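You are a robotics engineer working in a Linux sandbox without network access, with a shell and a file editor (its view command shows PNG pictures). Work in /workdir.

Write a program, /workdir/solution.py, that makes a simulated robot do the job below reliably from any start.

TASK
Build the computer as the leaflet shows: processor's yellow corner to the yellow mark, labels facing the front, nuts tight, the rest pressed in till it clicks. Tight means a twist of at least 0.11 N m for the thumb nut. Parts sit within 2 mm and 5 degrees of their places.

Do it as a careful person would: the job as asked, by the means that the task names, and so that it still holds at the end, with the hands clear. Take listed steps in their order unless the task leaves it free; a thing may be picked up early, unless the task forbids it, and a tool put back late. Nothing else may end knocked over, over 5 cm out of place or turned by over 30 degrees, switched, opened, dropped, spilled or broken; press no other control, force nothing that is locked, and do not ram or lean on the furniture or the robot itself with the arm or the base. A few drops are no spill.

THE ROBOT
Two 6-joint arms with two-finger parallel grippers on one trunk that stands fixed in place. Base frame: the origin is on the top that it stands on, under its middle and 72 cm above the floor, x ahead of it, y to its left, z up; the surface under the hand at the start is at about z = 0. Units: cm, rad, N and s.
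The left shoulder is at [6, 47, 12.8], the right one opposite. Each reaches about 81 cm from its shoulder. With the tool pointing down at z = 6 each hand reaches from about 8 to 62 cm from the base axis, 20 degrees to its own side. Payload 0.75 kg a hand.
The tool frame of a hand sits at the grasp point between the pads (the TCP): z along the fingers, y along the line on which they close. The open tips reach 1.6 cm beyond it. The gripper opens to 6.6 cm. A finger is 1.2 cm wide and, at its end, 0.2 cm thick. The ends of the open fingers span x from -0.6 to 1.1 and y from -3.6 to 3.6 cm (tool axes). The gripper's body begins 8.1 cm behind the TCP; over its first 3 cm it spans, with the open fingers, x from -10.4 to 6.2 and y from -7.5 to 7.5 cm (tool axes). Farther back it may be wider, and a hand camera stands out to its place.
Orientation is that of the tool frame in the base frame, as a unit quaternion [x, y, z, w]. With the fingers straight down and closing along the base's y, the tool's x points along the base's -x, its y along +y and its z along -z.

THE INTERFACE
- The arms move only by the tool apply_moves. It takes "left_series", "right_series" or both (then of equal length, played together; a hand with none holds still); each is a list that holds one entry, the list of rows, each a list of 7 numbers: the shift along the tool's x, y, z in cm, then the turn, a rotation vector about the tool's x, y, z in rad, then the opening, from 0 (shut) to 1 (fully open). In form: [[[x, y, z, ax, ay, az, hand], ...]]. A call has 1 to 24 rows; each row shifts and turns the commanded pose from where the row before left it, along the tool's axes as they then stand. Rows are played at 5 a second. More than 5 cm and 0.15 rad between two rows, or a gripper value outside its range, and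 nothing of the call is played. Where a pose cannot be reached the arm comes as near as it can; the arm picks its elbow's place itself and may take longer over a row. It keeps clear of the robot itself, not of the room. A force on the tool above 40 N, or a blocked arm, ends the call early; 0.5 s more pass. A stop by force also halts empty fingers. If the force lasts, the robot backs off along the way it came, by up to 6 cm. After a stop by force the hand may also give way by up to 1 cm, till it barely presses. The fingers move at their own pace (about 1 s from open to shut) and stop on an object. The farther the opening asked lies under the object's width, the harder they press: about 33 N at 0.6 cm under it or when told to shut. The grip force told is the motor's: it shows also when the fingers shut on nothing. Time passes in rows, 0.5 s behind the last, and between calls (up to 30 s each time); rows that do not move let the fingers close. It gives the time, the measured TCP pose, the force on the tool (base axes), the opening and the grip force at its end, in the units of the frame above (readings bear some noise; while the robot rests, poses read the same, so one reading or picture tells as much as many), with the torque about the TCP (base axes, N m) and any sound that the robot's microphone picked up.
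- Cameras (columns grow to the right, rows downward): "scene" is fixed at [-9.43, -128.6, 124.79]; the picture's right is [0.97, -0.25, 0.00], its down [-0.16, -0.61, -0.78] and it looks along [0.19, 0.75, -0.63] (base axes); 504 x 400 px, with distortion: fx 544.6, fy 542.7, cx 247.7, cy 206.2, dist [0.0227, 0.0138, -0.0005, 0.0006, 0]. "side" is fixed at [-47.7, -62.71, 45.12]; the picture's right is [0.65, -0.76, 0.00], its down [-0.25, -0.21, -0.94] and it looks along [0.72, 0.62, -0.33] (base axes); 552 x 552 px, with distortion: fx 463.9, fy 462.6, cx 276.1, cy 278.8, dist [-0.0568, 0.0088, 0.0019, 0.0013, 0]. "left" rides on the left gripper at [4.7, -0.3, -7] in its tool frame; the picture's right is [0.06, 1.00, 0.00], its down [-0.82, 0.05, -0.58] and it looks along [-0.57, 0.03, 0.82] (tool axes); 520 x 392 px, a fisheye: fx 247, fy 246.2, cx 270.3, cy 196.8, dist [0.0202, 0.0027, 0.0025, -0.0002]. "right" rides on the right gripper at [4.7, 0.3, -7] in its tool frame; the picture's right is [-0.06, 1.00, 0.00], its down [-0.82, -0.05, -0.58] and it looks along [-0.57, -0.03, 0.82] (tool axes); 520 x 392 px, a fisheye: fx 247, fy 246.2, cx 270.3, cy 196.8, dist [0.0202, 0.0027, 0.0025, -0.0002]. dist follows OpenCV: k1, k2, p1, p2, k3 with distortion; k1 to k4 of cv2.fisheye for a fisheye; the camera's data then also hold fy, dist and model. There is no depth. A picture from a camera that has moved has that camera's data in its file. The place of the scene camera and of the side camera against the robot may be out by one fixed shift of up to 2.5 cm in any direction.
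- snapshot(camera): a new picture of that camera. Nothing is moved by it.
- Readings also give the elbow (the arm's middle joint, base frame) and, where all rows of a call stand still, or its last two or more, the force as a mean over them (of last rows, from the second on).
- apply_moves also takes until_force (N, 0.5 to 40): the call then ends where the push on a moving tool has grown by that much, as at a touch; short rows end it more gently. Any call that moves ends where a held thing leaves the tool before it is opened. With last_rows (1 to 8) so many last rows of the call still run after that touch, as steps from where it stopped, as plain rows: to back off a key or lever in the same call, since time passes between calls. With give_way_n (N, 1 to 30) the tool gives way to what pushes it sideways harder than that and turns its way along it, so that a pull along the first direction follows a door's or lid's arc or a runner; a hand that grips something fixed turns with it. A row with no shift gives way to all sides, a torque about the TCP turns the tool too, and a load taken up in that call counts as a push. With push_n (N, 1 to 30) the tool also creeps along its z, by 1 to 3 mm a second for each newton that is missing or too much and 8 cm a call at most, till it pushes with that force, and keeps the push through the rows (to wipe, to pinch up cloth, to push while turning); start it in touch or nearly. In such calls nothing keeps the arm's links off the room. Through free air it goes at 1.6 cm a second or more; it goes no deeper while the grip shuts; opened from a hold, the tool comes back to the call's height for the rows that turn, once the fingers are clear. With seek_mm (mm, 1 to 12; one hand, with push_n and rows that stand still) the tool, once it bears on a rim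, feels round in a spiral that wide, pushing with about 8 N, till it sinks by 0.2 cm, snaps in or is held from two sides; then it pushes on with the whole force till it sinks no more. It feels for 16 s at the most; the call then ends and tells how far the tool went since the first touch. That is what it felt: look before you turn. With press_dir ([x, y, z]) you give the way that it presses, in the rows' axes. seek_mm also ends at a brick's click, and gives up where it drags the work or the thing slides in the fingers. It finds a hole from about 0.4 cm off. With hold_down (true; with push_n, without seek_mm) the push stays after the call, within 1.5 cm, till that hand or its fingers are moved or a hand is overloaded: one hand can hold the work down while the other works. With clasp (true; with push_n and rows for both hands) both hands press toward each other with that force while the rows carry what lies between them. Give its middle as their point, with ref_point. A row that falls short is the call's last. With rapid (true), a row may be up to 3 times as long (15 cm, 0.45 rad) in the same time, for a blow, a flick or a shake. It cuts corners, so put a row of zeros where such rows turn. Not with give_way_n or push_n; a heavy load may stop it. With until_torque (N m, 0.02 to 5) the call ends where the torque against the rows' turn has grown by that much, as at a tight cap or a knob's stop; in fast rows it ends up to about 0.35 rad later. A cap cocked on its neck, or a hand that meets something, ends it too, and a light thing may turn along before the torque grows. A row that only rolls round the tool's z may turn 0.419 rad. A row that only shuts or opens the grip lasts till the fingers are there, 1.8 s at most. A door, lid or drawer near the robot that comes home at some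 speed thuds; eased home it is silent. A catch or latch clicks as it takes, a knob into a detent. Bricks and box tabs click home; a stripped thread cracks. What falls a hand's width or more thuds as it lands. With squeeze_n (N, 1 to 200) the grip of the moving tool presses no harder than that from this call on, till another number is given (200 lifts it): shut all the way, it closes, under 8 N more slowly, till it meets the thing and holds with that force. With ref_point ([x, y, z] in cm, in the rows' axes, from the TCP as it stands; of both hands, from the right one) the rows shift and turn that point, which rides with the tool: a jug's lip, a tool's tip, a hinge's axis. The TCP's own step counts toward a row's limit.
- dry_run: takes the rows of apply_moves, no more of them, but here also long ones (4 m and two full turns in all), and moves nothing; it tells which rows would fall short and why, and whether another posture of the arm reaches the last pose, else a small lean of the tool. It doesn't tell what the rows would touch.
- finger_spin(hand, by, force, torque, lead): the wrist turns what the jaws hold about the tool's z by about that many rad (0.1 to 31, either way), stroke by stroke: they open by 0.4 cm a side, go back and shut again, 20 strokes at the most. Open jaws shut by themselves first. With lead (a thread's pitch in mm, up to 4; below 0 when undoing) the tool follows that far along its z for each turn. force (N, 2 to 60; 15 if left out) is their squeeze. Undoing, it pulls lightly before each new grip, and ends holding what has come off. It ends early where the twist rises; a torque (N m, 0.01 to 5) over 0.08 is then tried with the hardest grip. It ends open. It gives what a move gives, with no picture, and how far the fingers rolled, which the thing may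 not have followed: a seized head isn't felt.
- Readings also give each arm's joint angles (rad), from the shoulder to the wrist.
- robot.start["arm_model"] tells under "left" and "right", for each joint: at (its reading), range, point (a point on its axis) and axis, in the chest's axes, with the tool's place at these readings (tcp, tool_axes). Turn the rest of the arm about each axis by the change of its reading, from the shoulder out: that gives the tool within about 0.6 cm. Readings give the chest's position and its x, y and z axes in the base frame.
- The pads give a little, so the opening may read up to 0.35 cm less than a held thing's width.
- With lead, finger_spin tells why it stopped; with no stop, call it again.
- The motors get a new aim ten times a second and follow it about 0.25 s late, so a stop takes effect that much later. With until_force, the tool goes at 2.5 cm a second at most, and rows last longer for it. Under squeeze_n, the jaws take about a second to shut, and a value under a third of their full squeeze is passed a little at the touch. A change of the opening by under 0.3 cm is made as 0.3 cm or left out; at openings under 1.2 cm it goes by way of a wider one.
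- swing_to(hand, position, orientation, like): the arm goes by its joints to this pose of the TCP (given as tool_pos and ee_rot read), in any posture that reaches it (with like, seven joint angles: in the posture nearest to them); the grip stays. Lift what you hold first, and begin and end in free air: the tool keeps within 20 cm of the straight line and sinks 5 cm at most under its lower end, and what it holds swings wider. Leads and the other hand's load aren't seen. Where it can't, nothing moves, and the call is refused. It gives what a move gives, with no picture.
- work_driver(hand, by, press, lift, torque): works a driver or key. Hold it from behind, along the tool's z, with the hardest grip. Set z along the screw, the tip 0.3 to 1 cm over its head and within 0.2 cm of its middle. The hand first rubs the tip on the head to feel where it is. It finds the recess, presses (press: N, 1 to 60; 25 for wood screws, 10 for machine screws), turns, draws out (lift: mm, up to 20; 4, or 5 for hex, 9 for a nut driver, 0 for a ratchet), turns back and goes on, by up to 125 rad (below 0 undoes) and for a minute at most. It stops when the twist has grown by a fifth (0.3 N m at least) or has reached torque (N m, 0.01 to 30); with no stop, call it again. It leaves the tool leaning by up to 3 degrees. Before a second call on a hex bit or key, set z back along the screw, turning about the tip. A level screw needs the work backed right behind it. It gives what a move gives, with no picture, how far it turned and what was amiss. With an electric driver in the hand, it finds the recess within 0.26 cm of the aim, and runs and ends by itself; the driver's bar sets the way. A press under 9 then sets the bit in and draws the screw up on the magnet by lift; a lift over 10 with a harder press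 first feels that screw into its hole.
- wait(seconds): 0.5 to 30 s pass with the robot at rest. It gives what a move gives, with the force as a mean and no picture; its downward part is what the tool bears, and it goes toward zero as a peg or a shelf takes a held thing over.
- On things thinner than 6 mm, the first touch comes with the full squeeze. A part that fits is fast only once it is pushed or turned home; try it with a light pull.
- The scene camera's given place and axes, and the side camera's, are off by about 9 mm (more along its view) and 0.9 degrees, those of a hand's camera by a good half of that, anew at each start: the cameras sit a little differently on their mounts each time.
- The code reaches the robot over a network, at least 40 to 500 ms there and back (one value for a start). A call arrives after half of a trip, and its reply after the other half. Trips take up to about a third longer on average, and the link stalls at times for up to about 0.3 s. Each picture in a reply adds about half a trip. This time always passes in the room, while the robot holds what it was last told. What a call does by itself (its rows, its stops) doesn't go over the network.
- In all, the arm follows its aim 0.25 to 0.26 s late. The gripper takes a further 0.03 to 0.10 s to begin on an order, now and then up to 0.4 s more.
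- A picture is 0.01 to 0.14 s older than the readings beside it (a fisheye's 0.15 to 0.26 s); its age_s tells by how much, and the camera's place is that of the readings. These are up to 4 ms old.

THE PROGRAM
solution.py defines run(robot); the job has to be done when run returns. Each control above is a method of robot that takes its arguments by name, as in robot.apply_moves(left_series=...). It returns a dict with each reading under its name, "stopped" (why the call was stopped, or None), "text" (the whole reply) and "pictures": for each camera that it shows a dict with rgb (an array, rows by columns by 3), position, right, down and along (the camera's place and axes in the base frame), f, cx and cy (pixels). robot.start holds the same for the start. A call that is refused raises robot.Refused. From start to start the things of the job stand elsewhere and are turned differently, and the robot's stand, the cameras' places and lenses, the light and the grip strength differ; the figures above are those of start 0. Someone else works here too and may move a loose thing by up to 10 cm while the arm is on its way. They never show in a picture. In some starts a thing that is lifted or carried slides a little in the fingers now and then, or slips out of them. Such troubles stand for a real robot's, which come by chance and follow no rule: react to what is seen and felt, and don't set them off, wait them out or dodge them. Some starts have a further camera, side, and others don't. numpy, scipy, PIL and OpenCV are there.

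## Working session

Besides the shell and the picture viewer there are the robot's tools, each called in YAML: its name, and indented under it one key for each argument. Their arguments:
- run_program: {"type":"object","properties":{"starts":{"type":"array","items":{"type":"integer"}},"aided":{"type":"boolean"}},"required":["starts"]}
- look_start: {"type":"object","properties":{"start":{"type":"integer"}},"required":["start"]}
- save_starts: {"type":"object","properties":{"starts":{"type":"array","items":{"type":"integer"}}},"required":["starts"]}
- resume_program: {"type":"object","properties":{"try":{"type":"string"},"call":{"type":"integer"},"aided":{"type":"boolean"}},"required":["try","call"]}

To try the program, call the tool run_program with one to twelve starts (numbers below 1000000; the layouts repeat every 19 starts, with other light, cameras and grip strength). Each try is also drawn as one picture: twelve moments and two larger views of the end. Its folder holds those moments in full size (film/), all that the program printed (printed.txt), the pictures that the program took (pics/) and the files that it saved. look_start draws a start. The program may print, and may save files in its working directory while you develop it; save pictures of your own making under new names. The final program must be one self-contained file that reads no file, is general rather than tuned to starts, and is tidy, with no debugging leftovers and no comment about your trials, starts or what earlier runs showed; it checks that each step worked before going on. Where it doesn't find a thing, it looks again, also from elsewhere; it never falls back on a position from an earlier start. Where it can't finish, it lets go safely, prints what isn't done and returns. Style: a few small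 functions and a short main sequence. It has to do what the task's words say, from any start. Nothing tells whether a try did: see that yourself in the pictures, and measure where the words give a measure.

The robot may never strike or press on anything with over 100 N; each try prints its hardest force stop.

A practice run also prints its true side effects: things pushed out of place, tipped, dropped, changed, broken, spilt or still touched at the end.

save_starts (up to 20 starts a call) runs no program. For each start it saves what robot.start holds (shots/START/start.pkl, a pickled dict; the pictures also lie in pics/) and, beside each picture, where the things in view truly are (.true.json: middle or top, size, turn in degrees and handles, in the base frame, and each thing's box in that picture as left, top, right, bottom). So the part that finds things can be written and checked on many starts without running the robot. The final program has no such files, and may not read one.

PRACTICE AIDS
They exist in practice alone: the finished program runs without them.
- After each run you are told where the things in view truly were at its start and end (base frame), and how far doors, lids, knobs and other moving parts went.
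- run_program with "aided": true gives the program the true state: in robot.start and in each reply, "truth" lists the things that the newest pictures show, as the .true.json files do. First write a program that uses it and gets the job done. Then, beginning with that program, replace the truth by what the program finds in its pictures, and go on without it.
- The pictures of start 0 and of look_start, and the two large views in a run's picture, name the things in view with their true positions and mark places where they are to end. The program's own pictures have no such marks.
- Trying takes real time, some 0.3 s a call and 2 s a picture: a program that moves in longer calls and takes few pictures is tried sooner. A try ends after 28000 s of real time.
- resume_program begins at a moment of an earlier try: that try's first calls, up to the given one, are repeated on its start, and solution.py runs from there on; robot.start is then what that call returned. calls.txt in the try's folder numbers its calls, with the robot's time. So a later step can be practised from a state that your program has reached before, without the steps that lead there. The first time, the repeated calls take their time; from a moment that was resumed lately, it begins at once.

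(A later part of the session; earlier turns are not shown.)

```bash
cd /workdir && ls . src dev && wc -l src/*.py dev/*.py
```

```text
.:
dev
exp.py
mont.py
pics
runs
shots
solution.py
src
start0
summ.py
tmp

dev:
__pycache__
an.py
base0.py
cal3.pkl
cam0.py
cm.py
collect.py
fake.py
fitk.py
g1.py
g10.py
g2.py
g3.py
g4.py
g5.py
g6.py
g7.py
g8.py
g9.py
hook.py
kin0.py
lab.py
o2.py
ortho.py
sfm.py
t1.py
v1.py
v2.py
v3.py

src:
__pycache__
arm.py
cell.py
geo.py
model.py
search.py
solid.py
space.py
survey.py
vision.py
world.py
  161 src/arm.py
  134 src/cell.py
   85 src/geo.py
   51 src/model.py
  118 src/search.py
  117 src/solid.py
   57 src/space.py
   92 src/survey.py
  136 src/vision.py
   81 src/world.py
   16 dev/an.py
   39 dev/base0.py
   18 dev/cam0.py
   24 dev/cm.py
   34 dev/collect.py
   40 dev/fake.py
   31 dev/fitk.py
   18 dev/g1.py
   14 dev/g10.py
   18 dev/g2.py
   19 dev/g3.py
   20 dev/g4.py
   41 dev/g5.py
   31 dev/g6.py
   34 dev/g7.py
   12 dev/g8.py
    9 dev/g9.py
   15 dev/hook.py
   14 dev/kin0.py
   81 dev/lab.py
    7 dev/o2.py
   33 dev/ortho.py
   57 dev/sfm.py
    6 dev/t1.py
   16 dev/v1.py
    5 dev/v2.py
    5 dev/v3.py
 1689 total
```

```bash
cd /workdir && cat src/geo.py src/arm.py
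```

```text
import functools
import itertools

import cv2
import numpy as np
from scipy.spatial.transform import Rotation

X, Y, Z = np.eye(3)


# ---------------------------------------------------------------- poses (4 x 4 matrices, cm)

def pose(rot=np.eye(3), at=(0, 0, 0)):
    rot, at = np.asarray(rot, float), np.asarray(at, float)
    out = np.zeros(np.broadcast_shapes(rot.shape[:-2], at.shape[:-1]) + (4, 4))
    out[..., :3, :3], out[..., :3, 3], out[..., 3, 3] = rot, at, 1
    return out


def shift(x=0.0, y=0.0, z=0.0):
    return pose(at=(x, y, z))


def rot(axis, angle):
    """Rotation matrices about the coordinate axis 0, 1 or 2."""
    c, s, i, j = np.cos(angle), np.sin(angle), (axis + 1) % 3, (axis + 2) % 3
    out = np.zeros(np.shape(angle) + (3, 3))
    out[..., axis, axis], out[..., i, i], out[..., j, j], out[..., j, i], out[..., i, j] = 1, c, c, s, -s
    return out


def turn(axis, degrees):
    return pose(rot(axis, np.radians(degrees)))


def inv(m):
    back = np.swapaxes(m[..., :3, :3], -1, -2)
    return pose(back, -(back @ m[..., :3, 3:])[..., 0])


def carry(m, points):
    return np.asarray(points, float) @ np.swapaxes(m[..., :3, :3], -1, -2) + (m[..., None, :3, 3] if m.ndim > 2 else m[:3, 3])


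def from_twist(v):
    return pose(cv2.Rodrigues(np.asarray(v[3:6], float))[0], v[:3])


def to_twist(m):
    return np.r_[m[:3, 3], Rotation.from_matrix(m[:3, :3]).as_rotvec()]


def unit(v):
    return v / (np.linalg.norm(v, axis=-1, keepdims=True) + 1e-12)


def wrap(angle):
    return (angle + np.pi) % (2 * np.pi) - np.pi


def apart(a, b):
    """Distance (cm) and angle (degrees) between two poses."""
    v = to_twist(inv(a) @ b)
    return np.linalg.norm(v[:3]), np.degrees(np.linalg.norm(v[3:]))


def heading(m, axis=0):
    return np.degrees(np.arctan2(m[1, axis], m[0, axis]))


class Guess:
    """Six numbers under estimation, with their prior spreads (cm and rad)."""

    def __init__(self, *spread):
        self.value, self.spread = np.zeros(6), np.repeat(spread, 6 // len(spread)).astype(float)


def adjoint(m):
    """Turns a twist in the frame m into one in the base frame."""
    out = np.kron(np.eye(2), m[:3, :3])
    out[:3, 3:] = np.cross(m[:3, 3], m[:3, :3].T).T
    return out


DOWN = turn(1, 180)
from geo import *


# ---------------------------------------------------------------- the arms

JOINT_LOW = np.array([-3.0, -1.75, 0.45, -2.9, 0.25, -2.95])
JOINT_HIGH = np.array([3.0, 1.18, 2.9, 2.9, 2.12, 2.95])
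STIFFNESS = np.array([100.0, 140.0, 160.0, 15.0, 35.0, 10.0])   # N m / rad
FRICTION = np.array([4.0, 14.0, 9.0, 2.0, 3.0, 4.0]) * 1e-3     # rad by which a moving joint trails its aim
ELBOW_KINK = 0.196


class Lens:
    """A hand's fisheye camera."""

    def __init__(self, picture):
        self.focus, self.scale, self.centre = picture["f"], (picture["f"], picture["fy"]), (picture["cx"], picture["cy"])
        self.bend, self.size = [*picture["dist"][::-1], 1], np.array(picture["rgb"].shape[1::-1])

    def project(self, points):
        off = np.hypot(points[..., :1], points[..., 1:2]) + 1e-9
        angle = np.arctan2(off, points[..., 2:])
        return (points[..., :2] * (angle * np.polyval(self.bend, angle ** 2) / off) * self.scale + self.centre).astype(np.float32)

    def rays(self, pixels):
        flat = (pixels - self.centre) / self.scale
        off = angle = np.linalg.norm(flat, axis=-1, keepdims=True) + 1e-9
        for _ in range(5):
            angle = off / np.polyval(self.bend, angle ** 2)
        return np.concatenate([flat * np.sin(angle) / off, np.cos(angle)], -1)

    def inside(self, pixels, margin=3):
        lit = np.linalg.norm(pixels - self.centre, axis=-1) < 1.06 * self.focus - margin
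        return lit & np.all((pixels > margin) & (pixels < self.size - 1 - margin), -1)


class Arm:
    """One arm. Its joints are the readings plus offsets that the hand's camera calibrates."""

    def __init__(self, robot, side):
        self.robot, self.side = robot, side
        model = robot.start["arm_model"][side]
        points = np.array(model["point"] + [model["tcp"]]) + robot.start["chest position"]
        self.root = points[1]
        self.links = [np.linalg.norm(points[a] - points[b]) for a, b in ((1, 3), (3, 5), (5, 7))]
        self.offset, self.footing, self.mount_error = Guess(0.035), Guess(0.5, 0.5, 0.2, 1e-6, 1e-6, 1e-6), Guess(0.3, 0.012)
        self.lean, self.opening, self.gain = np.zeros(6), 1.0, np.ones(3, np.float32)
        self.take(robot.start)
        camera = robot.start["pictures"][side]
        axes = Rotation.from_matrix(np.array([camera[k] for k in ("right", "down", "along")]).T).as_matrix()
        self.mount, self.lens, self.load = inv(self.tool) @ pose(axes, camera["position"]), Lens(camera), None

    def take(self, reply):
        self.reply = reply
        tool = pose(Rotation.from_quat(reply[self.side + "_ee_rot"]).as_matrix(), reply[self.side + "_tool_pos"])
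        self.read = self.ik(shift(*self.footing.value[:3]) @ tool)
        self.width = reply[self.side + "_grip_width"]

    @property
    def shoulder(self):
        return self.root + self.footing.value[:3]

    @property
    def joints(self):
        return self.read + self.offset.value

    @property
    def tool(self):
        return self.fk(self.joints)

    def frames(self, q):
        """Tool pose, a point on each joint's axis, and the axes."""
        base = rot(2, q[..., 0])
        upper = base @ rot(1, q[..., 1] - np.pi / 2 + ELBOW_KINK)
        fore = base @ rot(1, q[..., 1] + q[..., 2] - np.pi / 2)
        rolled = fore @ rot(0, q[..., 3])
        hand = rolled @ rot(1, q[..., 4]) @ rot(0, q[..., 5]) @ rot(1, np.pi / 2)
        elbow = self.shoulder + self.links[0] * upper[..., 0]
        wrist = elbow + self.links[1] * fore[..., 0]
        shoulder = np.broadcast_to(self.shoulder, elbow.shape)
        return (pose(hand, wrist + self.links[2] * hand[..., 2]),
                np.stack([shoulder, shoulder, elbow, wrist, wrist, wrist], -2),
                np.stack([base[..., 2], base[..., 1], base[..., 1], fore[..., 0], rolled[..., 1], hand[..., 2]], -2))

    def fk(self, q):
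        return self.frames(q)[0]

    def jacobian(self, q, point=None):
        tool, points, axes = self.frames(q)
        return np.r_[np.cross(axes, (tool[:3, 3] if point is None else point) - points).T, axes.T]

    def ik(self, tool):
        """Joints for tool poses (nan where out of reach), with the elbow up and the wrist not flipped."""
        upper, fore, hand = self.links
        wrist = tool[..., :3, 3] - hand * tool[..., :3, 2] - self.shoulder
        reach, flat = np.linalg.norm(wrist, axis=-1), np.hypot(wrist[..., 0], wrist[..., 1])
        with np.errstate(invalid="ignore"):
            bend = np.arccos((reach ** 2 - upper ** 2 - fore ** 2) / (2 * upper * fore))
        rise = np.arctan2(wrist[..., 2], flat) + np.arctan2(fore * np.sin(bend), upper + fore * np.cos(bend))
        swing = np.arctan2(wrist[..., 1], wrist[..., 0])
        rest = np.swapaxes(rot(2, swing) @ rot(1, bend - rise), -1, -2) @ tool[..., :3, :3] @ rot(1, -np.pi / 2)
        return np.stack([swing, np.pi / 2 - ELBOW_KINK - rise, bend + ELBOW_KINK,
                         np.arctan2(rest[..., 1, 0], -rest[..., 2, 0]), np.arccos(np.clip(rest[..., 0, 0], -1, 1)),
                         np.arctan2(rest[..., 0, 1], rest[..., 0, 2])], -1)

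    def reaches(self, q):
        read = q - self.offset.value
        return np.all((read > JOINT_LOW) & (read < JOINT_HIGH), -1)

    def sag(self, q):
        points = self.frames(q)[1]
        out = np.linalg.norm((points[3] - points[[0, 2]])[:, :2], axis=1)
        return np.array([0, -4.0e-4 * out[0], -2.0e-4 * out[1], 0, 0, 0])

    def rows(self, path, extra=np.zeros(6)):
        """Rows that take the joints along path, leading each joint by what its friction holds back."""
        q, lean = self.read, self.lean
        aims = [q + self.sag(q) + lean * FRICTION]
        for goal in np.asarray(path) - self.offset.value:
            way = np.sign(goal - q)
            lean = lean + way * np.clip(0.9 - lean * way, 0, None) * np.clip(np.abs(goal - q) / 1.2e-3 - 0.25, 0, 1)
            q = goal
            aims.append(q + self.sag(q) + lean * FRICTION + extra)
        rows = []
        for a, b in itertools.pairwise(aims):
            for count in itertools.count(1):
                poses = self.fk(np.linspace(a, b, count + 1))
                steps = np.array([to_twist(m) for m in inv(poses[:-1]) @ poses[1:]])
                if np.linalg.norm(steps[:, :3], axis=1).max() < 4.5 and np.linalg.norm(steps[:, 3:], axis=1).max() < 0.145:
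                    break
            rows += [[float(v) for v in step] + [float(self.opening)] for step in steps]
        return rows, aims[-1]

    def play(self, rows, **options):
        for i in range(0, len(rows), 24):
            self.take(self.robot.apply_moves(**{self.side + "_series": [rows[i:i + 24]]}, **options))
            if self.reply["stopped"]:
                break
        return self.reply

    def follow(self, path, **options):
        rows, aim = self.rows(path)
        self.play(rows, **options)
        self.lean = np.clip((aim - self.read - self.sag(self.read)) / FRICTION, -1, 1)
        return self.reply

    def straight(self, goal, step=2.5, start=None):
        """Joints along the straight way to a tool pose."""
        start = self.tool if start is None else start
        far, angle = apart(start, goal)
        twist = to_twist(inv(start) @ goal)
        return self.ik(np.array([start @ from_twist(twist * part) for part in np.linspace(0, 1, int(max(far / step, angle / 8)) + 2)[1:]]))

    def line(self, goal, step=2.5, **options):
        return self.follow(self.straight(goal, step), **options)

    def swept(self, a, b, step=3.5):
        """Joints along an even turn of all joints."""
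        coarse = self.fk(np.linspace(a, b, 6))[:, :3, 3]
        count = max(5 * np.linalg.norm(np.diff(coarse, axis=0), axis=1).max() / step, np.abs(b - a).max() / 0.12)
        return np.linspace(a, b, int(count) + 2)[1:]
```

```bash
cd /workdir && cat src/solid.py src/vision.py src/model.py src/world.py
```

```text
from geo import *
from scipy.spatial import ConvexHull


# ---------------------------------------------------------------- shapes, made of convex solids

# colour under the usual light; spread of its brightness and of its tint (log units)
MATERIALS = dict(
    unknown=((110, 105, 100), 0.9, 0.35), table=((165, 126, 68), 0.25, 0.05), pink=((150, 102, 107), 0.33, 0.04),
    board=((46, 90, 56), 0.28, 0.10), green=((50, 115, 63), 0.25, 0.09), black=((38, 35, 31), 0.36, 0.05),
    grey=((145, 140, 130), 0.36, 0.04), metal=((100, 92, 84), 0.55, 0.13), white=((160, 152, 138), 0.45, 0.04),
    red=((105, 18, 15), 0.3, 0.16), blue=((48, 75, 120), 0.4, 0.18), orange=((165, 85, 36), 0.3, 0.08),
    gold=((145, 110, 38), 0.3, 0.10), yellow=((225, 185, 43), 0.2, 0.12))
INDEX = {name: i for i, name in enumerate(MATERIALS)}


class Solid:
    def __init__(self, material, points):
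        self.material, self.points = material, np.array(points, float)
        planes = ConvexHull(self.points).equations
        self.planes = planes[~np.tril(np.abs(planes[:, None] - planes).max(-1) < 1e-6, -1).any(1)]
        on = np.abs(self.points @ self.planes[:, :3].T + self.planes[:, 3]) < 1e-6
        self.edges = [(self.points[[i, j]], self.planes[on[i] & on[j], :3][:2])
                      for i, j in np.argwhere(np.triu(on @ on.T.astype(int) >= 2, 1))]

    def moved(self, m):
        return Solid(self.material, carry(m, self.points))


def box(material, x0, x1, y0, y1, z0, z1):
    return Solid(material, list(itertools.product((x0, x1), (y0, y1), (z0, z1))))


def block(material, x, y, long_x, long_y, z0, z1):
    return box(material, x - long_x / 2, x + long_x / 2, y - long_y / 2, y + long_y / 2, z0, z1)


def prism(material, corners, z0, z1):
    return Solid(material, [(x, y, z) for x, y in corners for z in (z0, z1)])


def disc(material, x, y, diameter, z0, z1):
    angles = np.arange(16) * np.pi / 8
    return prism(material, np.c_[np.cos(angles), np.sin(angles)] * diameter * 0.505 + (x, y), z0, z1)


class Shape:
    """Solids that move as one, with points strewn along their edges."""

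    def __init__(self, *solids):
        self.solids = solids
        self.materials = np.array([INDEX[s.material] for s in solids])
        self.corners = np.concatenate([s.points for s in solids])
        self.centres = np.array([s.points.mean(0) for s in solids])
        self.radii = np.array([np.linalg.norm(s.points - s.points.mean(0), axis=1).max() for s in solids])
        most = max(len(s.planes) for s in solids)
        self.planes = np.array([np.resize(s.planes, (most, 4)) for s in solids])
        self.low, self.high = self.corners.min(0), self.corners.max(0)
        self.middle = (self.low + self.high) / 2

    def depth(self, points):
        """How far the points lie outside each solid (at least); below 0 inside."""
        return (np.tensordot(points, self.planes[..., :3], (-1, -1)) + self.planes[..., 3]).max(-1)

    def cast(self, origin, rays):
        """Distance along unit rays to the first solid, and its number."""
        toward = self.centres - origin
        square = (toward ** 2).sum(1) - self.radii ** 2
        ray, solid = np.nonzero(rays @ toward.T > np.where(square > 0, np.sqrt(np.abs(square)), -np.inf))
        slope = (self.planes[solid, :, :3] @ rays[ray, :, None])[..., 0] + 1e-12
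        far = -(self.planes[..., :3] @ origin + self.planes[..., 3])[solid] / slope
        enter, leave = np.where(slope < 0, far, 0).max(1), np.where(slope > 0, far, np.inf).min(1)
        hit = np.flatnonzero((enter < leave) & (enter > 0))
        hit = hit[np.argsort(-enter[hit])]
        distance, number = np.full(len(rays), np.inf), np.zeros(len(rays), int)
        distance[ray[hit]], number[ray[hit]] = enter[hit], solid[hit]
        return distance, number

    def marks(self):
        """Points along the edges: place, direction, both face normals, solid number and a rank for thinning."""
        rows, random = [np.zeros((0, 14))], np.random.default_rng(0)
        for number, solid in enumerate(self.solids):
            for (a, b), normals in solid.edges if solid.material != "unknown" else ():
                length = np.linalg.norm(b - a)
                count = int(min(length / 0.12 + 1, 150))
                rows.append(np.c_[a + np.outer(np.arange(0.5, count) / count, b - a),
                                  np.tile([*unit(b - a), *normals.ravel(), number], (count, 1)),
                                  (np.arange(count) * 0.618 + random.random()) % 1 * count / length])
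        return np.concatenate(rows)

    def skin(self):
        """Points spread evenly over the open surface: places, normals times area, materials."""
        hulls = [ConvexHull(solid.points) for solid in self.solids]
        corners = np.concatenate([hull.points[hull.simplices] for hull in hulls])
        normals = np.concatenate([hull.equations[:, :3] for hull in hulls])
        materials = np.repeat(self.materials, [len(hull.simplices) for hull in hulls])
        areas = np.linalg.norm(np.cross(corners[:, 1] - corners[:, 0], corners[:, 2] - corners[:, 0]), axis=1) / 2
        weights = areas / np.sqrt(np.bincount(materials, areas)[materials])
        count = 420
        face = np.searchsorted(np.cumsum(weights) / weights.sum(), np.arange(0.5, count) / count)
        mix = np.outer(np.arange(count), (0.7549, 0.5698)) % 1
        mix = np.where(mix.sum(1, keepdims=True) > 1, 1 - mix, mix)
        points = (np.c_[mix, 1 - mix.sum(1)][..., None] * corners[face]).sum(1)
        free = self.depth(points + np.multiply.outer((0.004, 0.3, 0.7, 1.1), normals[face])).min((0, 2)) > 0
        share = areas[face] / weights[face] * weights.sum() / count
        return points[free], (normals[face] * share[:, None])[free], materials[face][free]

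    def hull_points(self):
        return self.frame_points(np.clip((self.high - self.low).max() / 8, 0.5, 1.2))

    def frame_points(self, step):
        """Points along all edges, about step apart."""
        points = np.concatenate([np.linspace(a, b, int(np.linalg.norm(b - a) / step) + 2) for s in self.solids for (a, b), _ in s.edges])
        return points[np.unique(np.round(points / step * 1.6), axis=0, return_index=True)[1]]
from solid import *


# ---------------------------------------------------------------- pictures

def tone(rgb):
    """Log brightness and two tints."""
    return np.log(np.asarray(rgb, np.float32) + 15) @ np.float32([[1 / 3, 1, -0.5], [1 / 3, -1, -0.5], [1 / 3, 0, 1]])


TONES = tone([m[0] for m in MATERIALS.values()])
SPREADS = np.float32([(m[1], m[2], m[2]) for m in MATERIALS.values()])


def misfit(tones, material):
    """How unlikely the tones are for a material (negative log likelihood)."""
    off = (((tones - TONES[material]) / SPREADS[material]) ** 2).sum(-1)
    return 3 * np.log1p(off / 5) + np.log(SPREADS[material] / SPREADS[0]).sum(-1)


class Stance:
    """An arm at the moment of a picture, with the small error that its calibration leaves."""

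    def __init__(self, arm):
        self.arm, self.read, self.width, self.error = arm, arm.read, arm.width, Guess(0.06, 0.003)

    def tool(self):
        """The tool's pose, and how each guess moves it."""
        tool, points, axes = self.arm.frames(self.read + self.arm.offset.value)
        links = [(self.arm.offset, np.r_[np.cross(points, axes).T, axes.T]),
                 (self.arm.footing, np.eye(6)), (self.error, adjoint(tool))]
        return tool @ from_twist(self.error.value), links


class Shot:
    def __init__(self, picture, side, stances):
        self.side, self.stances, self.lens = side, stances, stances[side].arm.lens
        arm, sample = stances[side].arm, picture["rgb"][::6, ::6].reshape(-1, 3)
        for tolerance in (0.25, 0.12):
            table = np.linalg.norm((tone(sample * arm.gain) - TONES[INDEX["table"]])[:, 1:], axis=1) < tolerance
            if table.mean() > 0.1:
                arm.gain = np.sqrt(arm.gain * MATERIALS["table"][0] / np.median(sample[table], 0)).astype(np.float32)
        self.rgb, self.glare = picture["rgb"] * arm.gain, picture["rgb"].min(-1) > 240

    def camera(self):
        arm = self.stances[self.side].arm
        tool, links = self.stances[self.side].tool()
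        camera = tool @ arm.mount @ from_twist(arm.mount_error.value)
        return camera, links + [(arm.mount_error, adjoint(camera))]


def trace(placed, origin, rays):
    """Distance to, and material of, what the rays meet first among (shape, pose) pairs."""
    distance, material = np.full(len(rays), np.inf), np.zeros(len(rays), int)
    for shape, at in placed:
        far, solid = shape.cast((origin - at[:3, 3]) @ at[:3, :3], rays @ at[:3, :3])
        nearer = far < distance
        distance[nearer], material[nearer] = far[nearer], shape.materials[solid[nearer]]
    return distance, material


# ---------------------------------------------------------------- fitting shapes to their outlines in pictures

class Outline:
    """The points of a body's edges that a shot should show as a change of material."""

    def __init__(self, shot, body, placed, spacing):
        self.shot, self.body = shot, body
        shape, camera, at = body.shape, shot.camera()[0], body.place(shot)[0]
        marks, eye = shape.marks, (camera[:3, 3] - at[:3, 3]) @ at[:3, :3]
        sight = marks[:, :3] - eye
        pixel = np.linalg.norm(sight, axis=1) / shot.lens.focus
        keep = (sight * marks[:, 6:9]).sum(1) * (sight * marks[:, 9:12]).sum(1) < 0
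        keep &= marks[:, 13] * spacing * pixel < np.linalg.norm(np.cross(unit(sight), marks[:, 3:6]), axis=1)
        marks = marks[keep]
        self.marks = marks[shot.lens.inside(shot.lens.project(carry(inv(camera) @ at, marks[:, :3])))]
        points, across = self.in_camera()
        far = np.linalg.norm(points, axis=1)
        rays = unit(unit(points) + np.array([-1.6, -0.05, 1.6])[:, None, None] * across / shot.lens.focus)
        distance, material = (a.reshape(3, -1) for a in trace(placed, camera[:3, 3], rays.reshape(-1, 3) @ camera[:3, :3].T))
        own = shape.materials[self.marks[:, 12].astype(int)]
        keep = (distance[1] > far - 0.12) & (distance[2] > far - 0.3) & (material[0] == own) & (material[2] != own) & (material[2] > 0)
        self.marks, self.inner, self.outer = self.marks[keep], own[keep], material[2, keep]

    def in_camera(self):
        """The points, and the directions that lead out of the solid across the line of sight."""
        m = inv(self.shot.camera()[0]) @ self.body.place(self.shot)[0]
        points = carry(m, self.marks[:, :3])
        across = unit(np.cross(points, self.marks[:, 3:6] @ m[:3, :3].T))
        centres = carry(m, self.body.shape.centres[self.marks[:, 12].astype(int)])
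        return points, across * -np.sign((across * centres).sum(1, keepdims=True))

    def measure(self, reach):
        """Pixels from each point to its edge in the picture (nan: none), and how a twist changes them."""
        points, across = self.in_camera()
        steps = np.arange(-reach - 2, reach + 3)
        pixels = self.shot.lens.project(unit(points)[:, None] + across[:, None] * steps[:, None] / self.shot.lens.focus)
        rgb = cv2.remap(self.shot.rgb, pixels, None, cv2.INTER_LINEAR, borderMode=cv2.BORDER_REPLICATE)
        slope = np.linalg.norm(rgb[:, 2:] - rgb[:, :-2], axis=-1)
        tones = tone(rgb)
        inner, outer = misfit(tones, self.inner[:, None]), misfit(tones, self.outer[:, None])
        before, here, after = slope[:, :-2], slope[:, 1:-1], slope[:, 2:]
        turn_over = (inner - outer)[:, 4:] - (inner - outer)[:, :-4]
        merit = np.log(here + 1) - 0.35 * (inner[:, :-4] + outer[:, 4:]) - 1.5 * (steps[2:-2] / reach) ** 2
        merit[(here < before) | (here < after) | (here < 14) | (turn_over < 1.5) | (inner[:, :-4] + outer[:, 4:] > 5)] = -np.inf
        best = np.arange(len(points)), merit.argmax(1)
        found = steps[2:-2][best[1]] + 0.5 * (after - before)[best] / ((2 * here - before - after)[best] + 1e-6)
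        camera = self.shot.camera()[0]
        push = across @ camera[:3, :3].T * self.shot.lens.focus / np.linalg.norm(points, axis=1, keepdims=True)
        self.found = np.where(np.isfinite(merit[best]), found, np.nan)
        return self.found, np.c_[push, np.cross(carry(camera, points), push)]


def solve(outlines, guesses, reach):
    """One robust Gauss-Newton step of the guesses; gives their covariance."""
    slots = {guess: slice(6 * i, 6 * i + 6) for i, guess in enumerate(guesses)}
    prior = np.concatenate([guess.spread for guess in guesses]) ** -2.0
    values, step, terms = np.concatenate([guess.value for guess in guesses]), np.zeros(len(prior)), []
    for outline in outlines:
        found, slopes = outline.measure(reach)
        chain = np.zeros((6, len(prior)))
        for sign, (_, links) in ((1, outline.body.place(outline.shot)), (-1, outline.shot.camera())):
            for guess, twists in links:
                if guess in slots:
                    chain[:, slots[guess]] += sign * twists
        terms.append((found[np.isfinite(found)], slopes[np.isfinite(found)], chain))
    for scale in np.array([0.5, 0.35, 0.25, 0.2]) * reach:
        normal, pull = np.diag(prior), -prior * values
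        for found, slopes, chain in terms:
            weight = 1 / (1 + ((found - slopes @ (chain @ step)) / scale) ** 2) ** 2 / (1 + scale ** 2)
            normal += chain.T @ (slopes.T * weight @ slopes) @ chain
            pull += chain.T @ (slopes.T @ (weight * found))
        step = np.linalg.solve(normal, pull)
    for guess in guesses:
        guess.value = guess.value + step[slots[guess]]
    return np.linalg.inv(normal)
from vision import *

# The board's frame lies on the table under its middle, x away from the robot. A part's frame lies
# under its foot and is turned as the board's when the part is built in.
PCB = 2.06
STUDS = [(x, y) for y in (-4.0, 5.4) for x in (4.8, -1.2)]
BOARD = Shape(box("black", -10, 10, -15.5, 15.5, 0.4, PCB - 1.2), *[solid.moved(shift(z=PCB)) for solid in (
    box("board", -9.5, 9.5, -6.0, 15.0, -0.16, 0),
    block("black", 1.8, 0.7, 4.48, 4.52, 0, 0.35), block("gold", 1.8, 0.7, 3.35, 3.35, 0.3, 0.36),
    *[block("black", 1.8, y, 4.48, 0.35, 0.3, 0.5) for y in (-1.385, 2.785)],
    prism("yellow", [(-0.05, 4.04), (-1.52, 4.04), (-1.52, 2.56)], 0, 0.02),
    block("black", -2.88, 7.13, 1.4, 2.0, 0, 0.19), block("white", -2.2, -5.39, 3.6, 1.04, 0, 1.2),
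    disc("black", -6.59, 12.74, 2.45, 0, 0.38), disc("white", -8.0, 9.73, 1.72, 0, 0.45), disc("unknown", -8.0, 9.73, 1.25, 0, 0.46),
    block("black", 3.22, 9.84, 9.16, 0.8, 0, 1.06), block("black", 6.42, 13.74, 4.05, 0.8, 0, 1.06),
    *[block("black", x, 1.11, 0.7, 14.0, 0, 0.55) for x in (-5.6, -7.8)],
    *[block("white", x, y, 0.57, 0.33, 0.6, 1.43) for x in (-5.6, -7.8) for y in (-5.82, 8.04)],
    *[block("black", x, -11.0, 1.66, 8.0, -1.2, 1.78) for x in (-4, 4)],
    *[block("black", 5.72, 4.5 - 1.25 * i, 0.6, 0.8, 0, 0.32) for i in range(7)],
    *[disc("metal", 6.62, 4.5 - 1.25 * i, 0.66, 0, 0.8) for i in range(7)],
    *[block("metal", 8.62, y, 2.0, wide, 0, top) for y, wide, top in
      ((6.11, 1.8, 2.82), (3.8, 1.6, 1.62), (1.4, 1.6, 2.62), (-1.8, 3.2, 1.4), (-4.6, 1.6, 3.01))],
    *[disc("metal", x, y, wide, 0, top) for x, y in STUDS for wide, top in ((0.88, 1.13), (0.5, 2.2))])])

PROCESSOR = Shape(block("green", 0, 0, 3.75, 3.75, 0, 0.11), block("grey", 0, 0, 2.92, 2.92, 0.11, 0.41),
                  prism("yellow", [(-1.44, 1.44), (-0.35, 1.44), (-1.44, 0.35)], 0.4, 0.42))
COIN = Shape(disc("metal", 0, 0, 2.0, 0, 0.3), disc("grey", 0, 0, 2.0, 0.2, 0.31))
BEEPER = Shape(disc("black", 0, 0, 1.2, 0, 1.19), disc("grey", 0, 0, 0.26, 1.1, 1.21))
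NUT = Shape(disc("metal", 0, 0, 0.9, 0, 2.6), disc("black", 0, 0, 1.77, 2.61, 3.99))
SINK = Shape(block("metal", 0, 0, 3.0, 3.0, 0, 0.4), block("metal", 0, 0, 5.62, 7.55, 0.4, 3.02),
             *[block("black", 0, y, 7.65, 1.38, 0.44, 0.64) for y in (-4.74, 4.74)],
             *[block("black", x, 0, 0.24, 5.64, 3.02, 3.42) for x in (-2.7, 2.7)],
             *[block("black", 0, y, 5.64, 0.24, 3.02, 3.42) for y in (-2.7, 2.7)])
FAN = Shape(prism("black", [(a * x, b * y) for a, b in ((2.48, 2.25), (2.25, 2.48)) for x in (1, -1) for y in (1, -1)], 0, 1.5),
            disc("unknown", 0, 0, 4.6, 1.4, 1.51), disc("orange", 0, 0, 1.7, 1.4, 1.52))
MEMORY = Shape(block("board", 0, 0, 0.13, 13.33, 0, 3.12), block("red", 0, 0, 0.57, 12.65, 0.65, 3.39),
               box("white", -0.3, 0, 0.2, 4.9, 1.3, 2.9))
GRAPHICS = Shape(box("black", -7.3, 7.21, -0.08, 0.08, 0.78, 6.46), box("gold", -3.05, 5.47, -0.08, 0.08, 0, 0.78),
                 box("blue", -6.2, 5.06, 0.08, 1.5, 1.38, 6.18), box("metal", 7.21, 7.3, -0.12, 1.54, 0.93, 7.03))
NETWORK = Shape(box("green", -3.55, 3.45, -0.08, 0.08, 0.75, 5.61), box("gold", -1.07, 2.36, -0.08, 0.08, 0.03, 0.75),
                box("metal", 3.45, 3.54, -0.12, 1.55, 0.93, 6.2))
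DRIVE = Shape(block("black", 0, 0, 0.7, 7, 0, 10), box("white", -0.37, 0, -2.82, 2.82, 3.39, 7.6), box("blue", -0.37, 0, -2.82, 2.82, 7.6, 9.46))
TRAY = Shape(block("pink", 0, 0, 21.5, 21, 0, 0.6), *[block("pink", x, -6, 1.6, 7.9, 0.6, 2.6) for x in (2.5, 7.1)],
             block("pink", -7.5, 6.5, 2, 2, 0.6, 1.3), block("pink", -7.6, 1.7, 1.2, 1.2, 0.6, 1.3))
RACK = Shape(block("pink", 0, 0, 21.5, 21, 0, 0.6), *[block("pink", 0, y, 2.8, 1.65, 0.6, 2.5) for y in (-7.25, -2.75)],
             *[block("pink", 0, y, 2.8, 1.2, 0.6, 2.5) for y in (1.75, 6.75)])
DESK = Shape(box("table", -38.8, 41.2, -60, 60, -3, 0), box("unknown", -60, 44, 60.5, 75, -3, 90), box("unknown", 42, 55, -90, 75, -3, 90))
LEAFLET = Shape(*[solid.moved(turn(1, 30)) for solid in (box("white", 0, 0.2, -21.1, 21.1, 0, 30), box("unknown", -0.02, 0.1, -20, 20, 1.2, 28.5))],
                box("unknown", 1, 18, -21, 21, 0, 0.3))
STAND = Shape(*[disc("unknown", 6, y, wide, 0, top) for y in (47, -47) for wide, top in ((23, 1.2), (16, 17))],
              *[box("unknown", -15, 0, y - 6, y + 6, 0, 9) for y in (47, -47)],
              disc("unknown", 0, 0, 12, 0, 14), box("unknown", -15, 3, -3.5, 3.5, 0, 90))
from model import *
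from arm import *


# ---------------------------------------------------------------- the robot's own shape

def finger(sign):
    def section(z, x0, x1, y0, y1):
        return [(x, sign * y, z) for x in (x0, x1) for y in (y0, y1)]
    middle, knuckle = section(-2.5, -1.665, 1.645, 0.42, 2.01), section(-4.6, -2.9, 3.0, 0.55, 2.85)
    return Shape(Solid("black", section(1.61, -0.155, 0.84, 0, 0.15) + middle), Solid("unknown", middle + knuckle),
                 Solid("unknown", knuckle + section(-7.6, -2.9, 2.9, 0.55, 2.85)))


FINGERS = {sign: finger(sign) for sign in (1, -1)}
HAND = Shape(box("unknown", -2.5, 2.5, -7.5, 7.5, -12.5, -7.6), box("unknown", -10.5, -2.5, -2.4, 2.4, -14, -8.1),
             box("unknown", 3.5, 6.3, -1.3, 1.3, -10.5, -7.05), box("unknown", -3.5, 3.5, -3.5, 3.5, -23, -13))
LINK = Shape(box("unknown", -3, 33, -3.3, 3.3, -3.3, 3.3))


def limbs(arm, q, width, tool):
    """Shapes and poses of an arm's fingers, hand and links."""
    _, points, axes = arm.frames(q)
    out = [(FINGERS[sign], tool @ shift(y=sign * width / 2)) for sign in (1, -1)] + [(HAND, tool)]
    for i in (1, 2):
        along = unit(points[i + 1] - points[i])
        out.append((LINK, pose(np.c_[along, axes[i], np.cross(along, axes[i])], points[i])))
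    return out


class Finger:
    def __init__(self, side, sign):
        self.side, self.sign, self.shape = side, sign, FINGERS[sign]

    def place(self, shot):
        stance = shot.stances[self.side]
        tool, links = stance.tool()
        return tool @ shift(y=self.sign * stance.width / 2), links


# ---------------------------------------------------------------- things

class Body:
    """A thing that lies in the base frame, or in the tool frame of the arm that holds it."""

    def __init__(self, name, shape):
        self.name, self.shape, self.base, self.holder = name, shape, None, None

    def put(self, at, *spread, holder=None, pivot=None):
        self.base, self.holder, self.error = at, holder, Guess(*spread)
        self.pivot = shift(*(at[:3, 3] if pivot is None else pivot))

    @property
    def at(self):
        return self.pivot @ from_twist(self.error.value) @ inv(self.pivot) @ self.base

    def place(self, shot):
        frame, links = shot.stances[self.holder.side].tool() if self.holder else (np.eye(4), [])
        return frame @ self.at, links + [(self.error, adjoint(frame @ self.pivot))]


def staged(shot, bodies):
    """All that is known to be in the room at the time of a shot."""
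    placed = [(body.shape, body.place(shot)[0]) for body in bodies if body.base is not None]
    for stance in shot.stances.values():
        placed += limbs(stance.arm, stance.read + stance.arm.offset.value, stance.width, stance.tool()[0])
    return placed


def fit(shots, bodies, measured, guesses, reaches=(8, 5, 3, 2), spacing=lambda body: 3):
    """Adjusts the guesses until the outlines of the measured bodies match the shots."""
    guesses = list(dict.fromkeys([*guesses, *(stance.error for shot in shots for stance in shot.stances.values())]))
    for reach in reaches:
        outlines = []
        for shot in shots:
            placed = staged(shot, bodies)
            outlines += [Outline(shot, body, placed, spacing(body)) for body in measured]
        outlines = [outline for outline in outlines if len(outline.marks)]
        for _ in range(2):
            covariance = solve(outlines, guesses, reach)
    return outlines, covariance
```

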